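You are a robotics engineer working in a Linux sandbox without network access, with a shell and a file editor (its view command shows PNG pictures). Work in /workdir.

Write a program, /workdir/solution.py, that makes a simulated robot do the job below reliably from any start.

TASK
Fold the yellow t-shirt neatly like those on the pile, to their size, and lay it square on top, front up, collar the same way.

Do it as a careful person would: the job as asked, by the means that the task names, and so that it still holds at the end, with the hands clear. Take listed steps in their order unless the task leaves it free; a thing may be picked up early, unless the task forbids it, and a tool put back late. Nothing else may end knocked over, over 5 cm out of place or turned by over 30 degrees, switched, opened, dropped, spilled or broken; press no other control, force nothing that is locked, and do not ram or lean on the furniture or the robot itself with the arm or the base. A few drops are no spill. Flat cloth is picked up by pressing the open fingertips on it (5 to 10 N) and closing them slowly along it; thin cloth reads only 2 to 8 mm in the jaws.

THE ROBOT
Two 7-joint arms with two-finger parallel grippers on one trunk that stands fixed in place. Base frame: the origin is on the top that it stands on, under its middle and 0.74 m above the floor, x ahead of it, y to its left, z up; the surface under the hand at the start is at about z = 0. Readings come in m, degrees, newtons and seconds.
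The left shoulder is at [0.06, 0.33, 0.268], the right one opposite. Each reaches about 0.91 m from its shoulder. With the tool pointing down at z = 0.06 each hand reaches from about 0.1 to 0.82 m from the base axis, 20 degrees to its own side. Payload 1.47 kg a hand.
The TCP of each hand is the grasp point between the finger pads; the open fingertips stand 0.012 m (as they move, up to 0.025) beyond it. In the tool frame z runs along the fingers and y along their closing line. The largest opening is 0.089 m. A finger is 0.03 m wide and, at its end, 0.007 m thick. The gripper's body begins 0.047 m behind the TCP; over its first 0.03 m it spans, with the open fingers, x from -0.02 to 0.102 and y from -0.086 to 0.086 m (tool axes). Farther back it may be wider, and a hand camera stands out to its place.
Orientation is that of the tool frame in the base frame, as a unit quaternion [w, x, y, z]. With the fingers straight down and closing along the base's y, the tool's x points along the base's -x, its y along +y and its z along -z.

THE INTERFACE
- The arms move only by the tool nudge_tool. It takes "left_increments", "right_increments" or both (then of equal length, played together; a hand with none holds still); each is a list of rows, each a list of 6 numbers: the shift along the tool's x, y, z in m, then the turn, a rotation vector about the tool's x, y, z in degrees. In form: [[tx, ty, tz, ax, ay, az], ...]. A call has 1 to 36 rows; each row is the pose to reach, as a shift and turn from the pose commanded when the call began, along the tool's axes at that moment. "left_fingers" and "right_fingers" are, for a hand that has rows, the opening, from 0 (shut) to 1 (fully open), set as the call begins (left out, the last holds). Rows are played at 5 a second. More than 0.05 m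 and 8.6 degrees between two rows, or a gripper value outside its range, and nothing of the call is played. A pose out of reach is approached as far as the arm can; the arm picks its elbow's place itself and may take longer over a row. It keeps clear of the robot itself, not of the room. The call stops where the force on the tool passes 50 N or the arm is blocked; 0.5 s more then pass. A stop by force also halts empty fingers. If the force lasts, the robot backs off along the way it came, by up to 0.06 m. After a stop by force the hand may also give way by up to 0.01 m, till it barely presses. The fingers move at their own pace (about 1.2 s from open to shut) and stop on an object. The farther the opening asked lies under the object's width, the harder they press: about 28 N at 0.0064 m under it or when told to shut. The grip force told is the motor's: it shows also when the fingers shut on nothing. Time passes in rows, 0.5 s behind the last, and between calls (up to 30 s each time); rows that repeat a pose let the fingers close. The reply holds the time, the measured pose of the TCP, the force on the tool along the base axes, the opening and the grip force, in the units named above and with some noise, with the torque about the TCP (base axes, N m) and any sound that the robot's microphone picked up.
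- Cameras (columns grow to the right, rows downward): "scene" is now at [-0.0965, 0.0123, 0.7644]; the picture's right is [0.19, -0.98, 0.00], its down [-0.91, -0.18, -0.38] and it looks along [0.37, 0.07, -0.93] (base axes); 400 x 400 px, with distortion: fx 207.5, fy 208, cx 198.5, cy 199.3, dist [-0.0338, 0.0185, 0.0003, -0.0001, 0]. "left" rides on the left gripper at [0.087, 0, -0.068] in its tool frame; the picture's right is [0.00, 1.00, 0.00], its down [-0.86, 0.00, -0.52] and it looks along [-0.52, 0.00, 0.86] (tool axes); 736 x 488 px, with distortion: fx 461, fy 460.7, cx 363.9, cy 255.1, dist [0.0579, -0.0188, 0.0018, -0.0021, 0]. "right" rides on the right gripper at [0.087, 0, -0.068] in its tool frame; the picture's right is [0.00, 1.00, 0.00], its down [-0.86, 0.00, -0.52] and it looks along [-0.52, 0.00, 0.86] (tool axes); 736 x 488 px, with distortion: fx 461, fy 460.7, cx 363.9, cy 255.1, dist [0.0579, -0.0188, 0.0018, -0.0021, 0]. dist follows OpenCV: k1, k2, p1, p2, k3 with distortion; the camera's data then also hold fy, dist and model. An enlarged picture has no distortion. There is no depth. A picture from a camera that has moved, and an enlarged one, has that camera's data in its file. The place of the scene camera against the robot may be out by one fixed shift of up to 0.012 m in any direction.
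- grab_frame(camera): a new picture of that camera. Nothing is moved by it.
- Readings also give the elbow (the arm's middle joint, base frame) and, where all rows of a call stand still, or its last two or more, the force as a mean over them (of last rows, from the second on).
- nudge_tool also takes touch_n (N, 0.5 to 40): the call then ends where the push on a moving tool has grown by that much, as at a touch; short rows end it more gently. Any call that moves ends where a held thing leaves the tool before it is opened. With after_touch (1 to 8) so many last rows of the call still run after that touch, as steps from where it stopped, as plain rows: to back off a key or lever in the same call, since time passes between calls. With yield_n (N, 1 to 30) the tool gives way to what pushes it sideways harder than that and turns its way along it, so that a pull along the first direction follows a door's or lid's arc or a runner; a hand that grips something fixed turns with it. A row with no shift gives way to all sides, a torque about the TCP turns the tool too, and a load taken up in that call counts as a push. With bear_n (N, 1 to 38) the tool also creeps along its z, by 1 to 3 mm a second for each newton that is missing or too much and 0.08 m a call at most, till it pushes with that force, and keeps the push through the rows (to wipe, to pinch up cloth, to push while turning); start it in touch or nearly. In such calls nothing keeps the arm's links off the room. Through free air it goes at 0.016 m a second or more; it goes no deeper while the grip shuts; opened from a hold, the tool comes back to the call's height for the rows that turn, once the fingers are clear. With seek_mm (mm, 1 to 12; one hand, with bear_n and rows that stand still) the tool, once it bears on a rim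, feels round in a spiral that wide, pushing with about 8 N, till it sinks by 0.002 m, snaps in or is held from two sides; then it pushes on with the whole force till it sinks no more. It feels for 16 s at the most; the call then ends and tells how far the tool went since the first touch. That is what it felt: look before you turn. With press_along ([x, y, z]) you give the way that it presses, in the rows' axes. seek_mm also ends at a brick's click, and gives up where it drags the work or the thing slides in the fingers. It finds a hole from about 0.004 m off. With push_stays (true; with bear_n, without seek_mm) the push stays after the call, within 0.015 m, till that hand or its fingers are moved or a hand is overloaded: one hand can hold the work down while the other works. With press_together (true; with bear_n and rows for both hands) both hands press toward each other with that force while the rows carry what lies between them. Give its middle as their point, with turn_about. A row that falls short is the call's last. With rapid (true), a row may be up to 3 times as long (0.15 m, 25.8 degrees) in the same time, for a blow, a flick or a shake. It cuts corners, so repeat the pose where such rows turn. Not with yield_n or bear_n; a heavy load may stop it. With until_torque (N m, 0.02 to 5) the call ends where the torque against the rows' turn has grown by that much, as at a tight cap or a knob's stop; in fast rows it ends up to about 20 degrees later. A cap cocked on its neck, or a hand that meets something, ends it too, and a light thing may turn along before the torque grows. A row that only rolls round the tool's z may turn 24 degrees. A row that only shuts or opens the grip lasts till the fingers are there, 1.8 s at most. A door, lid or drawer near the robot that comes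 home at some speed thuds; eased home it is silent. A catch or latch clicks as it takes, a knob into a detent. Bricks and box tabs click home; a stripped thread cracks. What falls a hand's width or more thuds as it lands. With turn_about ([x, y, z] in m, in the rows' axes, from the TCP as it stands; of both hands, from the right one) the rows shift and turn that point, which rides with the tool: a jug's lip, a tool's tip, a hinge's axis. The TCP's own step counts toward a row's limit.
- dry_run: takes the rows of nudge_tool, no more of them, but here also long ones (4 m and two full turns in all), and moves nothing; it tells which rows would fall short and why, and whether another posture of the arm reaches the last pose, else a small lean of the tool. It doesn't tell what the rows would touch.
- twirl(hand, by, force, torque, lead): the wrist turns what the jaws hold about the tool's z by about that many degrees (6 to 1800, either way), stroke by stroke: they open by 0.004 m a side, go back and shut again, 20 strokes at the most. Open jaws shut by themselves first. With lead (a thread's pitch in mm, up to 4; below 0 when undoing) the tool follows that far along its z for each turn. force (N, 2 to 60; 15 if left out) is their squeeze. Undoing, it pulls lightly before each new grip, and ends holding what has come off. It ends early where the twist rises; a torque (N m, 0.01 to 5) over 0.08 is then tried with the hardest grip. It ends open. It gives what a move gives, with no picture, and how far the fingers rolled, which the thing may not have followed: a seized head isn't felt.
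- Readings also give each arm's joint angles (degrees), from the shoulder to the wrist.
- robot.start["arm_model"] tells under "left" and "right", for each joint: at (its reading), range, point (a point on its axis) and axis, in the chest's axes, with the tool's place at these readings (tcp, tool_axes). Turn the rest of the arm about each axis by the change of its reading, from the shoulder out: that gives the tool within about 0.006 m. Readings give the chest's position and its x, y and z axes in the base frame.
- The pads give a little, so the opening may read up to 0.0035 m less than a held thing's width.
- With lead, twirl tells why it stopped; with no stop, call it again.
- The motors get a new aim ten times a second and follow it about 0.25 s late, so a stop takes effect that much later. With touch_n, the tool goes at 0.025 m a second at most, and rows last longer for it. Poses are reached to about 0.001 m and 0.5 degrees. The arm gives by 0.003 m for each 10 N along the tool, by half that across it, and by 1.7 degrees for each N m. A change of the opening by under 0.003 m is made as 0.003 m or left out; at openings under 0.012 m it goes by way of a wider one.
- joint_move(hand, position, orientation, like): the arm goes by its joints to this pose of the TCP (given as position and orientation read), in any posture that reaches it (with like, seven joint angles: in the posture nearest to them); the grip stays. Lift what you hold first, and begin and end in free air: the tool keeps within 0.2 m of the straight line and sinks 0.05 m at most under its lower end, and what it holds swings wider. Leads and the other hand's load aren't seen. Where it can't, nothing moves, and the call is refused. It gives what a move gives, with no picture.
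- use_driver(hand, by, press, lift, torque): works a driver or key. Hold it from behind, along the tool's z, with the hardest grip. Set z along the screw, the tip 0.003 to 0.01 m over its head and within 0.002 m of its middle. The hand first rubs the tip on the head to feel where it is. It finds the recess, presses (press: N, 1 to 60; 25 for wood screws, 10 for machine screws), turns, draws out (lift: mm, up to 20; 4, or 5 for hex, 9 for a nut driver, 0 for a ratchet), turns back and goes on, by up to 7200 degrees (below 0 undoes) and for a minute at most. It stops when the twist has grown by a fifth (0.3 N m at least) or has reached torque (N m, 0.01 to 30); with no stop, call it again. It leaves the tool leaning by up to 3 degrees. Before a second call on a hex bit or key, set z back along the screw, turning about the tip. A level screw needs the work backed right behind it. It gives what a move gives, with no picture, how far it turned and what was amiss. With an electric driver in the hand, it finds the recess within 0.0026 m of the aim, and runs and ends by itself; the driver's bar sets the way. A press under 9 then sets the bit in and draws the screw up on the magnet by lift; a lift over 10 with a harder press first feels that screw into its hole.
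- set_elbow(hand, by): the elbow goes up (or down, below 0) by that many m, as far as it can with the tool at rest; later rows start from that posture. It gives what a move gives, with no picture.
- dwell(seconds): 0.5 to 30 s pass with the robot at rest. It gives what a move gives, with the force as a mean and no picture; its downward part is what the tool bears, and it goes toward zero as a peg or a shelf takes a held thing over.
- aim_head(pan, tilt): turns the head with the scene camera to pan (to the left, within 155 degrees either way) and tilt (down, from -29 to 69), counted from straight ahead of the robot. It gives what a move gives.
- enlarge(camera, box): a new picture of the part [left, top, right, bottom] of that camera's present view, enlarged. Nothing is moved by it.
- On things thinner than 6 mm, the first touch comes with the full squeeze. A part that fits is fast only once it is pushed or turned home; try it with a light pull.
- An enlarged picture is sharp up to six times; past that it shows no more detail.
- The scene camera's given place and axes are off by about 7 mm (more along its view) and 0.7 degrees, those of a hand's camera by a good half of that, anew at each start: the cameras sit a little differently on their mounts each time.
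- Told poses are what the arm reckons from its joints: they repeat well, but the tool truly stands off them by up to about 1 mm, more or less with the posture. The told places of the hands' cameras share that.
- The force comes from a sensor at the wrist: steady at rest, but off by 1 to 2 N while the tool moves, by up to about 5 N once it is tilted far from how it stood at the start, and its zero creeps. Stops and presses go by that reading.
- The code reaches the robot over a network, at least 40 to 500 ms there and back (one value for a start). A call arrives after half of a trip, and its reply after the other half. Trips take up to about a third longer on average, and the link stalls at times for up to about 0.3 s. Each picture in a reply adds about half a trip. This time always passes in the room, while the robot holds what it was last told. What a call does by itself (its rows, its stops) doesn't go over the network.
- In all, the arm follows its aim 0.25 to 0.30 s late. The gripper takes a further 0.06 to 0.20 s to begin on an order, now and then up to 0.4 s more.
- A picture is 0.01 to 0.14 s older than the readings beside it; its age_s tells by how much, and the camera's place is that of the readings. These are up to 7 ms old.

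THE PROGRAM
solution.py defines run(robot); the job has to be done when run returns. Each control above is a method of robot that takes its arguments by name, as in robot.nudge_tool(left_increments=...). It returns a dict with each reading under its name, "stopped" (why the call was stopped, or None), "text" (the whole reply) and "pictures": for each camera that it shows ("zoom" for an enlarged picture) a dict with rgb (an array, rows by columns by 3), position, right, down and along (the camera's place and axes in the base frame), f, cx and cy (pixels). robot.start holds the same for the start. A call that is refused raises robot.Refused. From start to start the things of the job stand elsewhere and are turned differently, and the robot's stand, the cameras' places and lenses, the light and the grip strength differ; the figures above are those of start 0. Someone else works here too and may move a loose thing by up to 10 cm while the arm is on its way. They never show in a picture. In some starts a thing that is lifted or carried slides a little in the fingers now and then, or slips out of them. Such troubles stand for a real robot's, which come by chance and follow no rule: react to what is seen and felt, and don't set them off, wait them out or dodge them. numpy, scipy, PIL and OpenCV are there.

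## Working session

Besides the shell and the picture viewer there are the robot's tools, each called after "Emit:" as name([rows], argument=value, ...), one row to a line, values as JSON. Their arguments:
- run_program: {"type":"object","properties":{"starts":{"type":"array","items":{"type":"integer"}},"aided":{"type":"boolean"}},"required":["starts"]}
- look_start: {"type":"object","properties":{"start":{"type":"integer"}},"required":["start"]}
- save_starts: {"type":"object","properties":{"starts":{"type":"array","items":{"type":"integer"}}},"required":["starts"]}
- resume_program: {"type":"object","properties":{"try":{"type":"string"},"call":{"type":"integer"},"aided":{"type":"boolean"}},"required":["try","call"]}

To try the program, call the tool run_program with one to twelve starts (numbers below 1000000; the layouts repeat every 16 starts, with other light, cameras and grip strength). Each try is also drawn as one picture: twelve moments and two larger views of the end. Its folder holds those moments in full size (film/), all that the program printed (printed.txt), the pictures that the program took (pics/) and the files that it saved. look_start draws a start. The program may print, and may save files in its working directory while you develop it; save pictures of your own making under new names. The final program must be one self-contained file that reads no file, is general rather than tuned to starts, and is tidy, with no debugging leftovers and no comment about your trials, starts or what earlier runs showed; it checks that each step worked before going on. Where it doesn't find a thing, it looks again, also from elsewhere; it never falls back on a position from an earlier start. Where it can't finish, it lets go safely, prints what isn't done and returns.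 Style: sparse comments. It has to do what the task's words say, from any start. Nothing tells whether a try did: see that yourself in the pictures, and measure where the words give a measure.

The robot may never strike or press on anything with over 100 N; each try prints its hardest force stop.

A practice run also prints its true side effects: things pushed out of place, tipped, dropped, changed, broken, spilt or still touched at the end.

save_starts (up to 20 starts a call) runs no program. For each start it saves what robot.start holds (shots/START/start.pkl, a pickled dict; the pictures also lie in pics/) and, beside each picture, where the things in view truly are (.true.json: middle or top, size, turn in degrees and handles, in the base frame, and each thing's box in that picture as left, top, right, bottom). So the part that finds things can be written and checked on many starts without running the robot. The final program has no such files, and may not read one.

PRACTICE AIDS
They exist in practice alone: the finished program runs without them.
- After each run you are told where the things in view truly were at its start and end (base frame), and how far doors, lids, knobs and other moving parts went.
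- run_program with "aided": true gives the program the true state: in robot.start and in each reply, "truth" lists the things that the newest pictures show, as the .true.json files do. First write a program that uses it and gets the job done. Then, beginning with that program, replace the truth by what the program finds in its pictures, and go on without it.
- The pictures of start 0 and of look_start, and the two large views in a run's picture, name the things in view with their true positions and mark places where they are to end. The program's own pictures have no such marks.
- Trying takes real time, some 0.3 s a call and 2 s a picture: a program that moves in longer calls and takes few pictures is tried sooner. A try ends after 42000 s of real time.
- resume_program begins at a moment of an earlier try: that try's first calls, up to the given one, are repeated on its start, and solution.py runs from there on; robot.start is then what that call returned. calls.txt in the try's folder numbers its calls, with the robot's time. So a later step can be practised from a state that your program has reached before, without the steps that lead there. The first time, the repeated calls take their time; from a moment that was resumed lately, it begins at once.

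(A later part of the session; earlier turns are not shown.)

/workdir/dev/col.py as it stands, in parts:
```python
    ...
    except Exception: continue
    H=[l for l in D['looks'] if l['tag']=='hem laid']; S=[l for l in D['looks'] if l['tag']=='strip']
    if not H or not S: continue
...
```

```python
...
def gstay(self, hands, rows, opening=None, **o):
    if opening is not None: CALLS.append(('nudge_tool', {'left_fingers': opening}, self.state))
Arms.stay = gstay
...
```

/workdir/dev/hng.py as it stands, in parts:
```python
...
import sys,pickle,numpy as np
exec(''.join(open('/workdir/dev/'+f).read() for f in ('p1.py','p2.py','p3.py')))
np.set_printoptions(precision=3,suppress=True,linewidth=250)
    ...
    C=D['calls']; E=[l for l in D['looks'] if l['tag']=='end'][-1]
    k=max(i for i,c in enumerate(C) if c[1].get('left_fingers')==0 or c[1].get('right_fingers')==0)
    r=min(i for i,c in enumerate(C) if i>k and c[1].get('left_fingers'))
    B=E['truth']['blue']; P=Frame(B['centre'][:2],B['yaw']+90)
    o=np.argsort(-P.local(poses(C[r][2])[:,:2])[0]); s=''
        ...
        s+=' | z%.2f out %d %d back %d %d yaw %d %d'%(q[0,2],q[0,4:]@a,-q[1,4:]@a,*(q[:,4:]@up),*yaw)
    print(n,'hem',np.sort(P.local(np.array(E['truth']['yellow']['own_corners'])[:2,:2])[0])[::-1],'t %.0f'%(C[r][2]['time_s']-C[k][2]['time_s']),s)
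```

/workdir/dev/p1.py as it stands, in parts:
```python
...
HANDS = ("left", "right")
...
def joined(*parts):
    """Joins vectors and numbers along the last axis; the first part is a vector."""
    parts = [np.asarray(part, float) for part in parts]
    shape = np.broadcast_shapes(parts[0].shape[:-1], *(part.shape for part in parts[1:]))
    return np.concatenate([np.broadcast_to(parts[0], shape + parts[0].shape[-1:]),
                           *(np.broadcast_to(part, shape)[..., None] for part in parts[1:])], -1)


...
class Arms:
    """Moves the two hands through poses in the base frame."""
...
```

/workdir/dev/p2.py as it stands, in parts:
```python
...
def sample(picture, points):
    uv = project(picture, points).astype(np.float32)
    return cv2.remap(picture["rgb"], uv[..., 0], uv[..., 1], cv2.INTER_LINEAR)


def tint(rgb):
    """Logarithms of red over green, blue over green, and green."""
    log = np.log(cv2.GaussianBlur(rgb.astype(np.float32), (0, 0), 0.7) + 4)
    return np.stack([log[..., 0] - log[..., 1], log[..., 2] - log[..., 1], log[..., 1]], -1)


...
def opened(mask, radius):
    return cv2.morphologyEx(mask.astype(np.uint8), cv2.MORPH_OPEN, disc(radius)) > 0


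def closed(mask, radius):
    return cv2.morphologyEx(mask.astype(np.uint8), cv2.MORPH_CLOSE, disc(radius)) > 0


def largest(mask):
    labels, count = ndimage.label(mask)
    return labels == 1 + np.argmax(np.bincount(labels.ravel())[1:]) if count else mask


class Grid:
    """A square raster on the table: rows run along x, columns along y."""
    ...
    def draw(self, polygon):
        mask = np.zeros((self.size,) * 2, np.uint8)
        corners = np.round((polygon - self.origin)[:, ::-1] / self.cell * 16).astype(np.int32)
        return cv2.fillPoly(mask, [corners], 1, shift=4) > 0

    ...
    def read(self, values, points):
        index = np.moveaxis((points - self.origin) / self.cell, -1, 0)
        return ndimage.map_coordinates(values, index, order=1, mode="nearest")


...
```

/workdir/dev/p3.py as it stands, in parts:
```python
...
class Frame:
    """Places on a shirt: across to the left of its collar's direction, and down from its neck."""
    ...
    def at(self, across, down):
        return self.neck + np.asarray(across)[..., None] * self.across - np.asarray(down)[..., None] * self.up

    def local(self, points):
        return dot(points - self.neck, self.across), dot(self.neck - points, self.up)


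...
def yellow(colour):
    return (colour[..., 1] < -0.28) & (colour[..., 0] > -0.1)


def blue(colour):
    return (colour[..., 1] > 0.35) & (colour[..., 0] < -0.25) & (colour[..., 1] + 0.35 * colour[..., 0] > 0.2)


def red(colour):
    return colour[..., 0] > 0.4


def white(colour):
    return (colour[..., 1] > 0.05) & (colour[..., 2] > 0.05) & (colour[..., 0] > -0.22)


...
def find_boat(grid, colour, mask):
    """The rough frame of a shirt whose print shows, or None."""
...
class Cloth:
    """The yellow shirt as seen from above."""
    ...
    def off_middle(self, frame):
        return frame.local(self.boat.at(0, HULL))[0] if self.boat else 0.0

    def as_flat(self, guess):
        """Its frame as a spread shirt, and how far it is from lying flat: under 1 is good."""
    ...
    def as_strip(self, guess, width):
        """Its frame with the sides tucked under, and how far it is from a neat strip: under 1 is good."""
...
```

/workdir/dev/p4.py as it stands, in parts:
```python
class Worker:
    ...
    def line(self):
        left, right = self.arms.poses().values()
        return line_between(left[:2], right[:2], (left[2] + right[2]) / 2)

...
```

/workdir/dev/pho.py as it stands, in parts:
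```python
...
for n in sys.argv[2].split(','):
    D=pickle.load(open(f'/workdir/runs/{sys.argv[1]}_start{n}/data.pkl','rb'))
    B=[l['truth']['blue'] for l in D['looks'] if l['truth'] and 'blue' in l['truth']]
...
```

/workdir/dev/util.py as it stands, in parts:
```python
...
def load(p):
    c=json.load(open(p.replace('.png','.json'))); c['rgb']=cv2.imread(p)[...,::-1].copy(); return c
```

View /tmp/t.png

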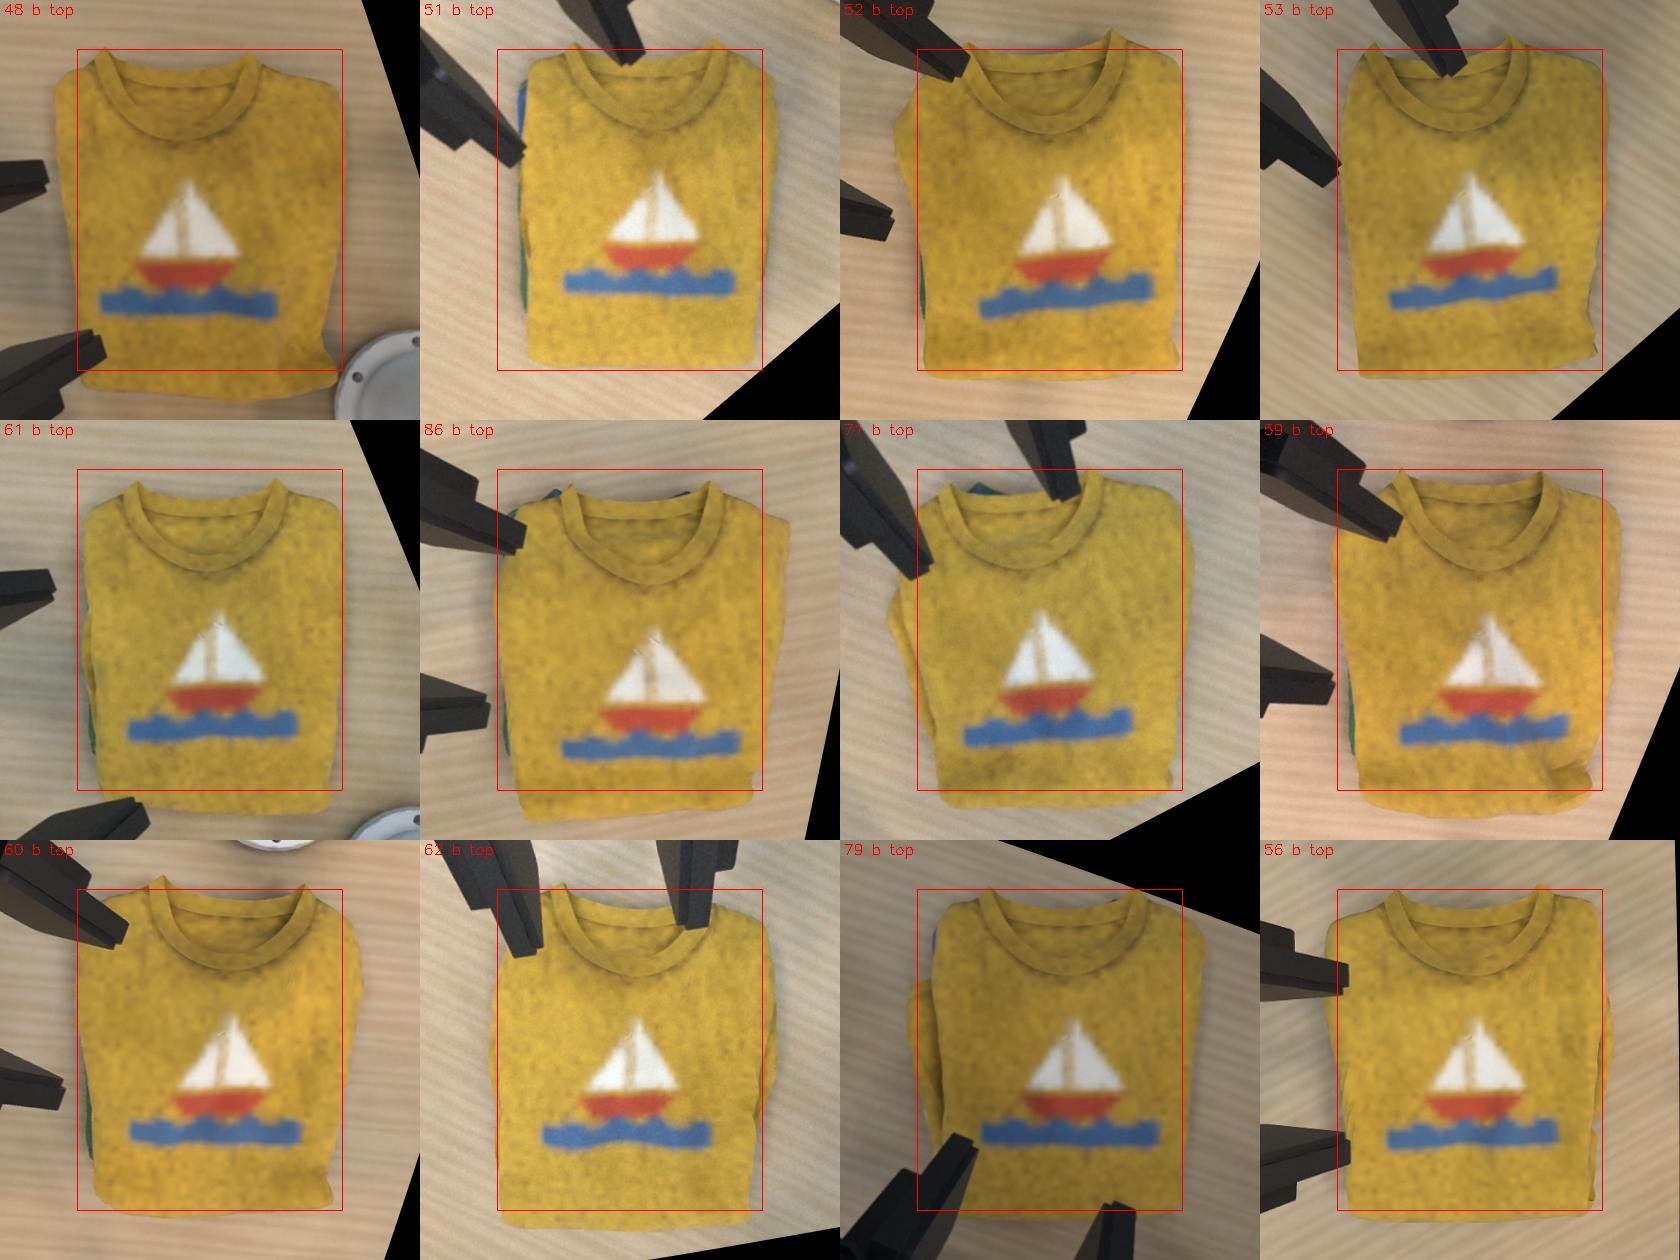

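View /tmp/m.png

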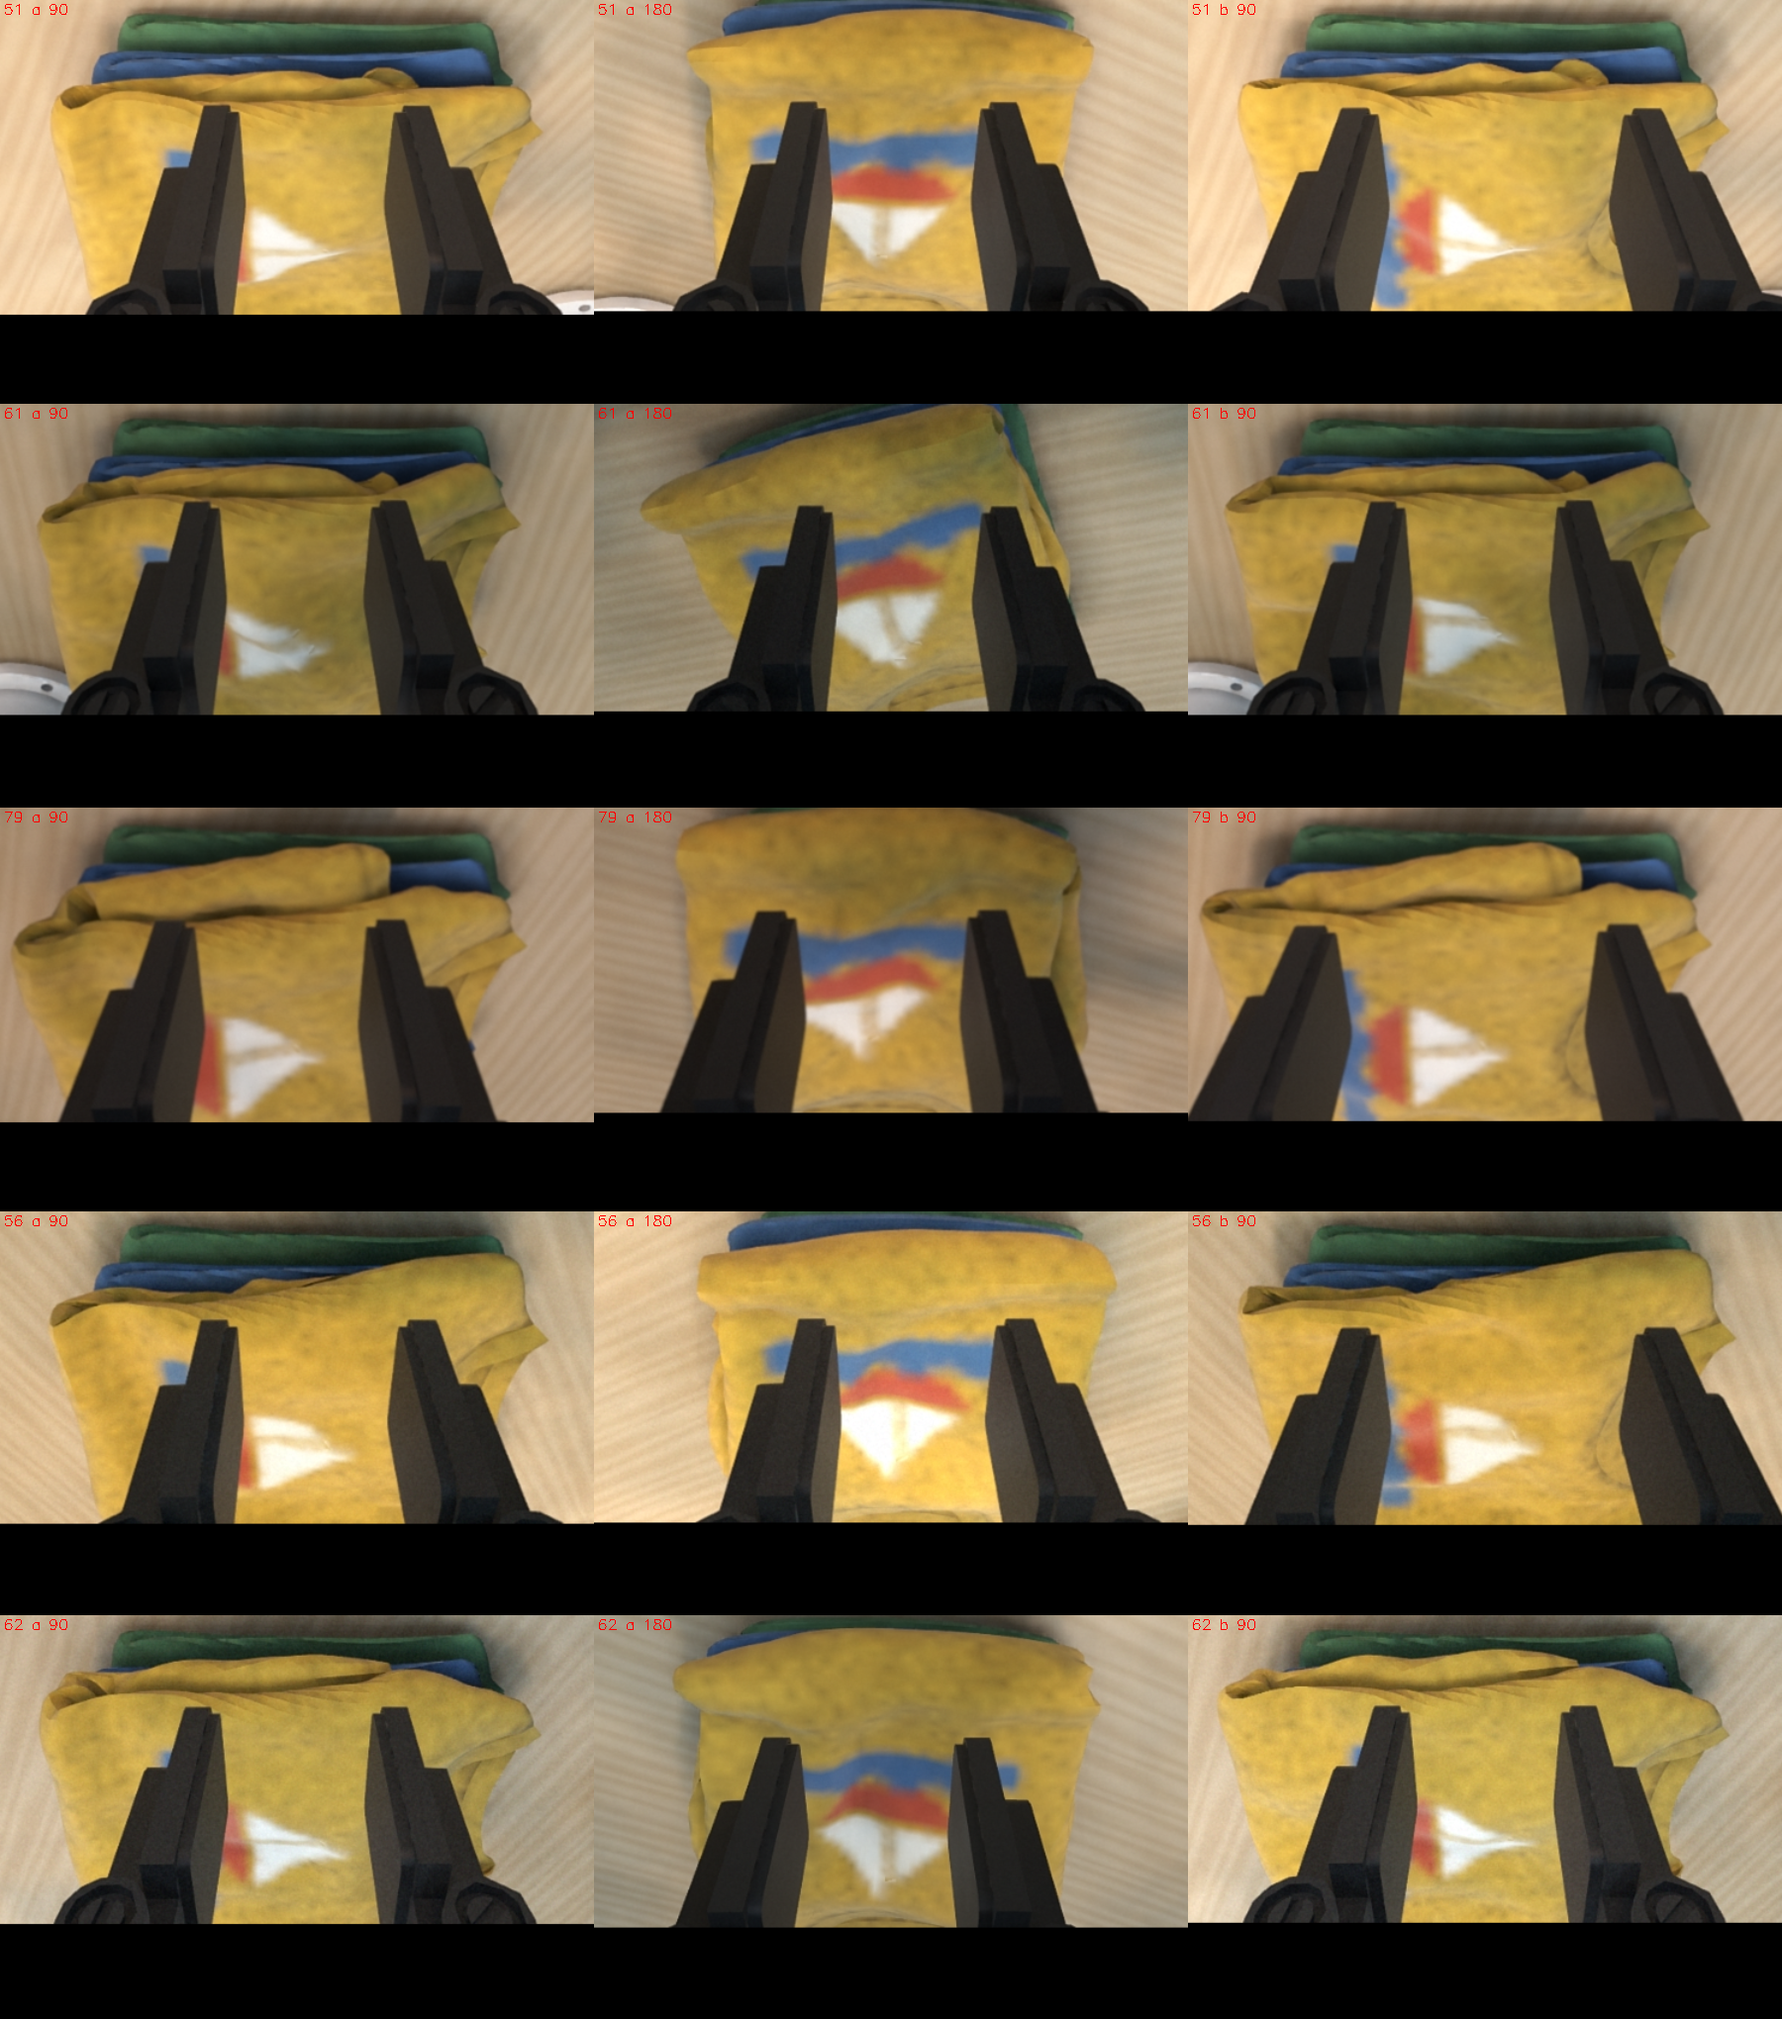

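```bash
cd /workdir; grep -A2 "touch_n': 10" runs/017_start61/log.txt | cut -c1-120 | head -12; python3 - <<'EOF'
import re
s=open('/workdir/dev/hng.py').read()
s=s.replace("B=E['truth']['blue']","B=[l['truth']['blue'] for l in D['looks'] if 'blue' in l['truth']][-1]")
s=s.replace("    print(n,'hem'","    s=s.replace(' out','').replace(' back',' b').replace(' yaw',' y')\n    print(n,'hem'")
open('/workdir/dev/hng.py','w').write(s)
for f in ('stk.py','tck.py'):
    s=open('/workdir/dev/'+f).read().replace("B=E['truth']['blue']","B=[l['truth']['blue'] for l in D['looks'] if 'blue' in l['truth']][-1]"); open('/workdir/dev/'+f,'w').write(s)
EOF
python3 dev/hng.py 017 48 51 52 53 61 86 71 59 60 62 79 56; python3 dev/tck.py 017 48 51 52 53 61 86 71 59 60 62 79 56 | cut -d' ' -f1-3,12-;  python3 dev/rect.py 017 "71,79,59,60,53,86:hem,strip" -w 400 -c 4
```

```text
#147 {'touch_n': 10} rows=7 t=289.2 real=5813 
   l 0.162 -0.120 0.048 h1 l(-0,0) F[0.1, 1.0, 5.6] w0.0500 g1 q[75, 12, 2, 129, 0, 38, 78] sw0.00 ex0.09
   r 0.400 -0.330 0.330 h90 l(-0,0) F[-0.1, 0.1, 0.6] w0.0320 g0 q[1, -26, 0, 121, 0, 85, -89] sw0.00 ex-0.02
--
#150 {'touch_n': 10} rows=7 t=294.0 real=5913 
   l 0.163 -0.200 0.048 h1 l(-0,-0) F[-0.1, 0.3, 5.4] w0.0500 g1 q[75, 24, 3, 111, -2, 43, 81] sw0.01 ex0.10
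   r 0.400 -0.330 0.330 h90 l(-0,0) F[0.0, 0.2, 0.5] w0.0320 g0 q[1, -26, 0, 121, 0, 85, -89] sw0.00 ex-0.02
--
#153 {'touch_n': 10} rows=8 t=298.9 real=6037 
   l 0.244 -0.200 0.049 h1 l(0,-0) F[0.2, 2.7, 8.5] w0.0504 g2 q[68, 27, 2, 106, -1, 45, 73] sw0.00 ex0.12
   r 0.400 -0.330 0.330 h90 l(-0,0) F[-0.1, 0.2, 0.7] w0.0320 g0 q[1, -26, 0, 121, 0, 85, -89] sw0.00 ex-0.02
--
48 hem [ 0.021 -0.046] t 19  | z0.01 0 0 b 0 0 y 0 0 | z0.30 -6 -6 b 0 -4 y 1 0 | z0.30 -6 -6 b 0 -4 y 1 1 | z0.12 -7 -6 b 0 -24 y -1 0 | z0.06 -7 -6 b 0 -34 y -5 3
51 hem [ 0.048 -0.042] t 24  | z0.00 0 0 b 0 0 y 1 1 | z0.31 -6 -7 b 0 1 y 1 1 | z0.31 -7 -7 b 0 33 y 1 1 | z0.31 -7 -7 b 0 33 y 1 1 | z0.22 -6 -7 b 0 27 y 0 1 | z0.06 -6 -6 b 0 1 y 0 0
52 hem [ 0.037 -0.022] t 20  | z0.01 0 0 b 0 0 y 1 1 | z0.31 -6 -7 b 1 3 y 3 0 | z0.31 -7 -7 b 0 13 y 2 1 | z0.31 -7 -7 b 0 23 y 1 1 | z0.31 -6 -7 b 0 27 y 1 1 | z0.31 -6 -7 b 0 27 y 1 1 | z0.06 -7 -7 b 0 2 y 1 1
53 hem [ 0.043 -0.026] t 24  | z0.01 0 0 b 0 0 y 1 1 | z0.30 -6 -6 b 0 2 y 1 1 | z0.31 -6 -7 b 0 18 y 1 0 | z0.31 -7 -7 b 0 28 y 1 1 | z0.31 -6 -7 b 0 31 y 1 1 | z0.31 -6 -7 b 0 31 y 1 1 | z0.06 -7 -7 b -14 0 y 0 0
61 hem [ 0.035 -0.024] t 18  | z0.01 0 0 b 0 0 y 0 0 | z0.30 -6 -6 b 0 0 y 1 1 | z0.30 -6 -6 b 0 0 y 0 0 | z0.12 -7 -7 b 0 -15 y 0 0 | z0.06 -7 -6 b 0 -22 y -1 0
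86 hem [ 0.035 -0.049] t 15  | z0.01 -14 -11 b 0 0 y 0 0 | z0.30 -19 -7 b 11 -8 y 0 0 | z0.30 -19 -7 b 11 -9 y 0 0 | z0.06 -7 -6 b -25 27 y 0 -1
71 hem [ 0.099 -0.039] t 15  | z0.01 -12 -14 b 0 0 y 0 0 | z0.30 -9 -8 b -16 19 y 3 -5 | z0.30 -9 -8 b -16 19 y 3 -5 | z0.06 -7 -7 b -25 27 y 0 0
59 hem [ 0.046 -0.029] t 28  | z0.01 -13 -13 b 0 0 y 0 0 | z0.31 -7 -7 b -33 19 y 1 0 | z0.31 -7 -7 b -33 19 y 1 0 | z0.31 -7 -7 b -26 25 y 1 0 | z0.31 -8 -8 b -14 29 y 1 0 | z0.31 -8 -8 b -14 29 y 2 0 | z0.06 -8 -7 b 19 -25 y -2 2
60 hem [ 0.039 -0.07 ] t 27  | z0.01 -11 -14 b 0 0 y 1 1 | z0.31 -7 -8 b -20 27 y 3 0 | z0.31 -7 -8 b -15 31 y 3 1 | z0.31 -7 -8 b -12 36 y 2 1 | z0.31 -7 -8 b -12 36 y 2 1 | z0.06 -8 -7 b 20 -20 y -2 6
62 hem [ 0.065 -0.061] t 25  | z0.01 -10 10 b 0 -2 y 0 -7 | z0.31 -5 -6 b 17 1 y 0 -7 | z0.31 -6 -6 b 14 1 y 0 -7 | z0.31 -6 2 b 0 27 y 1 -14 | z0.31 -6 2 b 0 27 y 1 -14 | z0.23 -6 2 b 0 24 y 1 -10 | z0.15 -6 -4 b 0 12 y 0 -7 | z0.06 -6 -6 b 0 1 y 1 -7
79 hem [ 0.069 -0.018] t 19  | z0.01 -14 -12 b 0 0 y 0 1 | z0.30 -9 -10 b -13 12 y 0 4 | z0.30 -9 -9 b -13 12 y 0 4 | z0.15 -12 -11 b 12 -3 y -6 -1 | z0.06 -13 -12 b 7 -4 y -21 0
56 hem [ 0.068 -0.06 ] t 25  | z0.01 -9 9 b 0 -1 y 0 -8 | z0.31 -4 -8 b 16 -6 y 7 -8 | z0.31 -3 -7 b 12 0 y 15 -8 | z0.31 -5 -6 b 3 1 y 25 -8 | z0.31 -5 -5 b 2 8 y 26 -8 | z0.31 -5 -6 b 2 8 y 26 -7 | z0.06 -6 -6 b 0 0 y 1 -8
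48 side 1.0 3.6] held [0.075 0.062 0.066] far [0.11  0.115 0.104] corners [-0.007 -0.048] end [ 0.021 -0.046] tips [-0.011 -0.006]
51 side -1.0 ] held [0.088 0.082 0.082] far [0.082 0.087 0.083] corners [ 0.006 -0.04 ] end [ 0.042 -0.048] tips [-0.012 -0.014]
52 side -1.0 [0.078 0.074 0.075] far [0.092 0.101 0.095] corners [-0.007 -0.048] end [ 0.022 -0.037] tips [-0.008 -0.01 ]
53 side -1.0 [0.104 0.098 0.1  ] far [0.064 0.067 0.072] corners [ 0.024 -0.023] end [ 0.026 -0.043] tips [-0.005 -0.007]
61 side 1.0 held [0.079 0.071 0.077] far [0.089 0.099 0.103] corners [ 0.015 -0.038] end [ 0.035 -0.024] tips [-0.014 -0.007]
86 side -1.0 [0.085 0.082 0.081] far [0.082 0.088 0.081] corners [ 0.001 -0.026] end [ 0.049 -0.035] tips [-0.019 -0.012]
71 side 1.0 [0.074 0.071 0.074] far [0.092 0.098 0.1  ] corners [ 0.015 -0.03 ] end [ 0.099 -0.039] tips [-0.018 -0.01 ]
59 side -1.0 [0.103 0.1   0.109] far [0.069 0.068 0.054] corners [0.032 0.009] end [ 0.029 -0.046] tips [-0.007 -0.008]
60 side -1.0 [0.076 0.074 0.078] far [0.092 0.097 0.095] corners [ 0.025 -0.014] end [ 0.07  -0.039] tips [-0.013 -0.013]
62 side -1.0 held [0.103 0.104 0.107] far [0.073 0.072 0.074] corners [ 0.052 -0.019] end [ 0.061 -0.065] tips [-0.012 -0.015]
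79 side 1.0 held [0.083 0.076 0.075] far [0.087 0.094 0.101] corners [ 0.013 -0.029] end [ 0.069 -0.018] tips [-0.014 -0.009]
56 side -1.0 held [0.082 0.076 0.075] far [0.092 0.094 0.092] corners [-0.001 -0.035] end [ 0.06  -0.068] tips [-0.012 -0.014]
```

View /tmp/m.png

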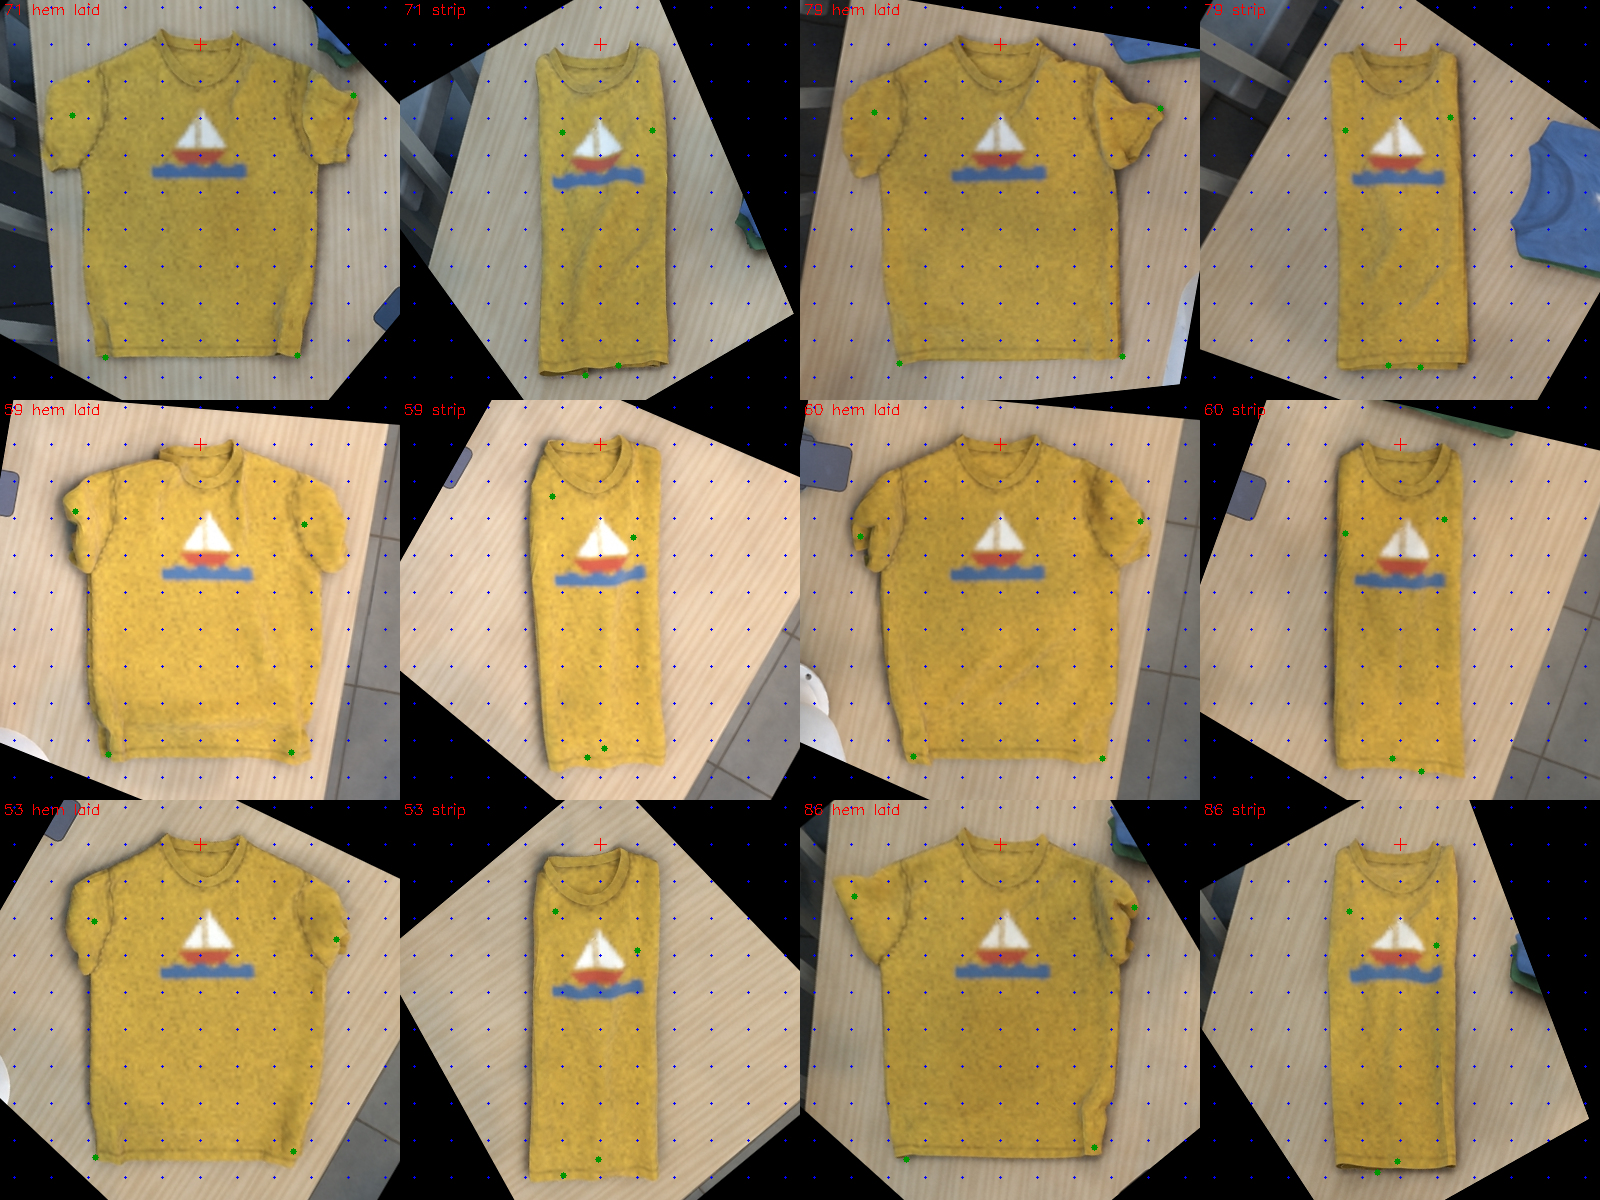

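```bash
cd /workdir; cat > dev/col2.py <<'EOF'
import sys,pickle,glob,numpy as np
exec(''.join(open('/workdir/dev/'+f).read() for f in ('p1.py','p2.py','p3.py')))
np.set_printoptions(precision=1,suppress=True,linewidth=250)
class R: start=None
def poses(s):
    a=Arms(R,None); a.state=s; return np.array(list(a.poses().values()))
def cloth_of(L,z):
    F=Frame(*L['frame']); grid=Grid(F.at(0,0.21),0.32,0.0015); colour=tint(sample(L['picture'],joined(grid.xy,z)))-L['wood']
    plain=opened(yellow(colour)&grid.draw(L['table']),1); printed=closed(plain,20)&(red(colour)|blue(colour)|white(colour))
    mask=ndimage.binary_fill_holes(largest(closed(plain|opened(printed,2),3))); return Cloth(grid,mask,find_boat(grid,colour,mask))
rows=[]
for d in sorted(glob.glob('/workdir/runs/'+sys.argv[1]+'_*')):
    D=pickle.load(open(d+'/data.pkl','rb')); C=D['calls']
    L=[l for l in D['looks'] if l['tag']=='hem laid'][-1]; S=[l for l in D['looks'] if l['tag']=='strip'][-1]
    c=cloth_of(L,0.008); f,fl=c.as_flat(c.boat); Y=L['truth']['yellow']
    shut=[i for i,c_ in enumerate(C) if c_[1].get('left_fingers')==0 and c_[1].get('right_fingers')==0 and 'bear_n' in c_[1]]
    k=[i for i in shut if i<shut[-1]-5][-1]
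    q=poses(C[k][2]); u,v=f.local(q[:,:2]); o=np.argmin(v); side=np.sign(u[o]); tn=f.local(np.array(Y['neck'][:2]))
    s=cloth_of(S,0.012); g=s.as_strip(s.boat,0.189)[0]; sn=g.local(np.array(S['truth']['yellow']['neck'][:2]))[0]
    r=min(i for i,c_ in enumerate(C) if i>k and c_[1].get('left_fingers') and 'bear_n' not in c_[1]); e=poses(C[r-1][2])[o]
    hn=side*(g.local(e[:2])[0]-sn)
    N=480; U,V=np.meshgrid(np.linspace(0.16,-0.16,N),np.linspace(-0.03,0.13,N//2)); im=sample(L['picture'],joined(f.at(U,V),0.006)).copy()
    px=lambda a,b:(int((0.16-a)/0.32*N),int((b+0.03)/0.32*N))
    for t in (-1,1): cv2.rectangle(im,px(u[o]+t*0.02,v[o]-0.015),px(u[o]+t*0.027,v[o]+0.015),(255,0,0),1)
    cv2.circle(im,px(*tn),3,(0,150,0),-1); cv2.line(im,px(0,-0.03),px(0,-0.01),(0,0,255))
    row=1000*np.array([-side*sn,side*(u[o]-tn[0]),hn,v[o]-tn[1],C[k][2][HANDS[o]+'_width'],C[r-1][2][HANDS[o]+'_width'],-side*s.off_middle(g),-side*c.off_middle(f)])
    cv2.putText(im,"%s %+.0f"%(d[-2:],row[0]),(3,16),0,0.6,(255,0,0),2); rows.append((row[0],d[-2:],side,row,im))
rows.sort(key=lambda r:r[0]); print('offset away from held | pinch-neck before, after | down | w before, after | boat in strip, flat')
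for r in rows: print(r[1],r[2],r[3])
R_=np.array([r[3] for r in rows]); print(R_.mean(0),R_.std(0)); np.set_printoptions(precision=2); print(np.corrcoef(R_.T)[0])
ims=[r[4] for r in rows]; ims+=[0*ims[0]]*(-len(ims)%4)
cv2.imwrite('/tmp/m.png',np.vstack([np.hstack(ims[i:i+4]) for i in range(0,len(ims),4)])[...,::-1])
EOF
python3 dev/col2.py '01[67]'
```

```text
offset away from held | pinch-neck before, after | down | w before, after | boat in strip, flat
48 1.0 [-25.1  71.1  41.1  40.9   4.4   4.  -19.2   0.9]
71 1.0 [-13.7  76.2  52.3  28.    4.    4.  -14.3  -4.1]
34 -1.0 [-12.8  70.7  51.9  32.5   3.6   3.6  -8.7   1.4]
63 1.0 [-12.4  65.9  51.8  26.8   4.4   4.1 -14.1  -3.2]
60 -1.0 [-6.4 71.1 54.1 33.8  3.9  3.9 -5.5  1.8]
55 1.0 [-6.2 81.7 59.  31.2  4.   3.7 -5.8  1.5]
86 -1.0 [-5.8 79.4 60.5 32.1  3.6  3.6 -5.8  4.8]
61 1.0 [-5.  77.9 55.7 33.8  5.2  4.8 -6.3 -6. ]
52 -1.0 [ -4.6  78.9  54.7  39.9   3.1   3.5 -12.9   6. ]
40 -1.0 [-4.3 70.9 54.  36.8  4.5  4.5 -9.7 -0.3]
56 -1.0 [-4.2 74.8 55.3 39.1  4.7  4.5 -7.1  3.5]
42 -1.0 [-3.2 79.5 49.4 36.1  4.3  4.3  6.   3.7]
70 -1.0 [-1.  77.5 60.5 35.5  3.6  3.6 -7.1 -1.3]
43 -1.0 [-0.  83.7 64.8 38.4  3.6  3.6 -8.7  3.7]
41 -1.0 [ 2.2 80.7 58.  38.6  5.7  3.2 -3.1  2. ]
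79 1.0 [ 2.4 89.8 57.8 30.2  4.3  4.  -4.9  0.2]
46 -1.0 [ 2.5 87.8 67.6 42.8  3.9  3.9 -9.9  0.7]
54 -1.0 [ 2.9 83.2 66.1 37.4  3.6  3.6 -1.1  6.1]
51 -1.0 [ 4.  74.6 61.6 38.8  4.4  4.4 -6.8  2.4]
44 -1.0 [ 5.6 77.5 63.7 40.4  5.2  4.7 -2.   5.3]
59 -1.0 [  8.4 100.4  80.9  36.6   4.3   4.   -8.4   1.3]
33 -1.0 [11.4 88.3 74.5 43.7  4.4  4.  -6.2  1.8]
62 -1.0 [16.2 92.8 76.9 41.9  4.   4.  -6.8  1.1]
53 -1.0 [20.4 97.1 82.1 40.3  4.1  4.1 -2.5  8.1]
[-1.2 80.5 60.6 36.5  4.2  4.  -7.1  1.7] [9.7 8.5 9.9 4.5 0.6 0.4 4.9 3.2]
[1.   0.78 0.9  0.5  0.09 0.07 0.55 0.42]
```

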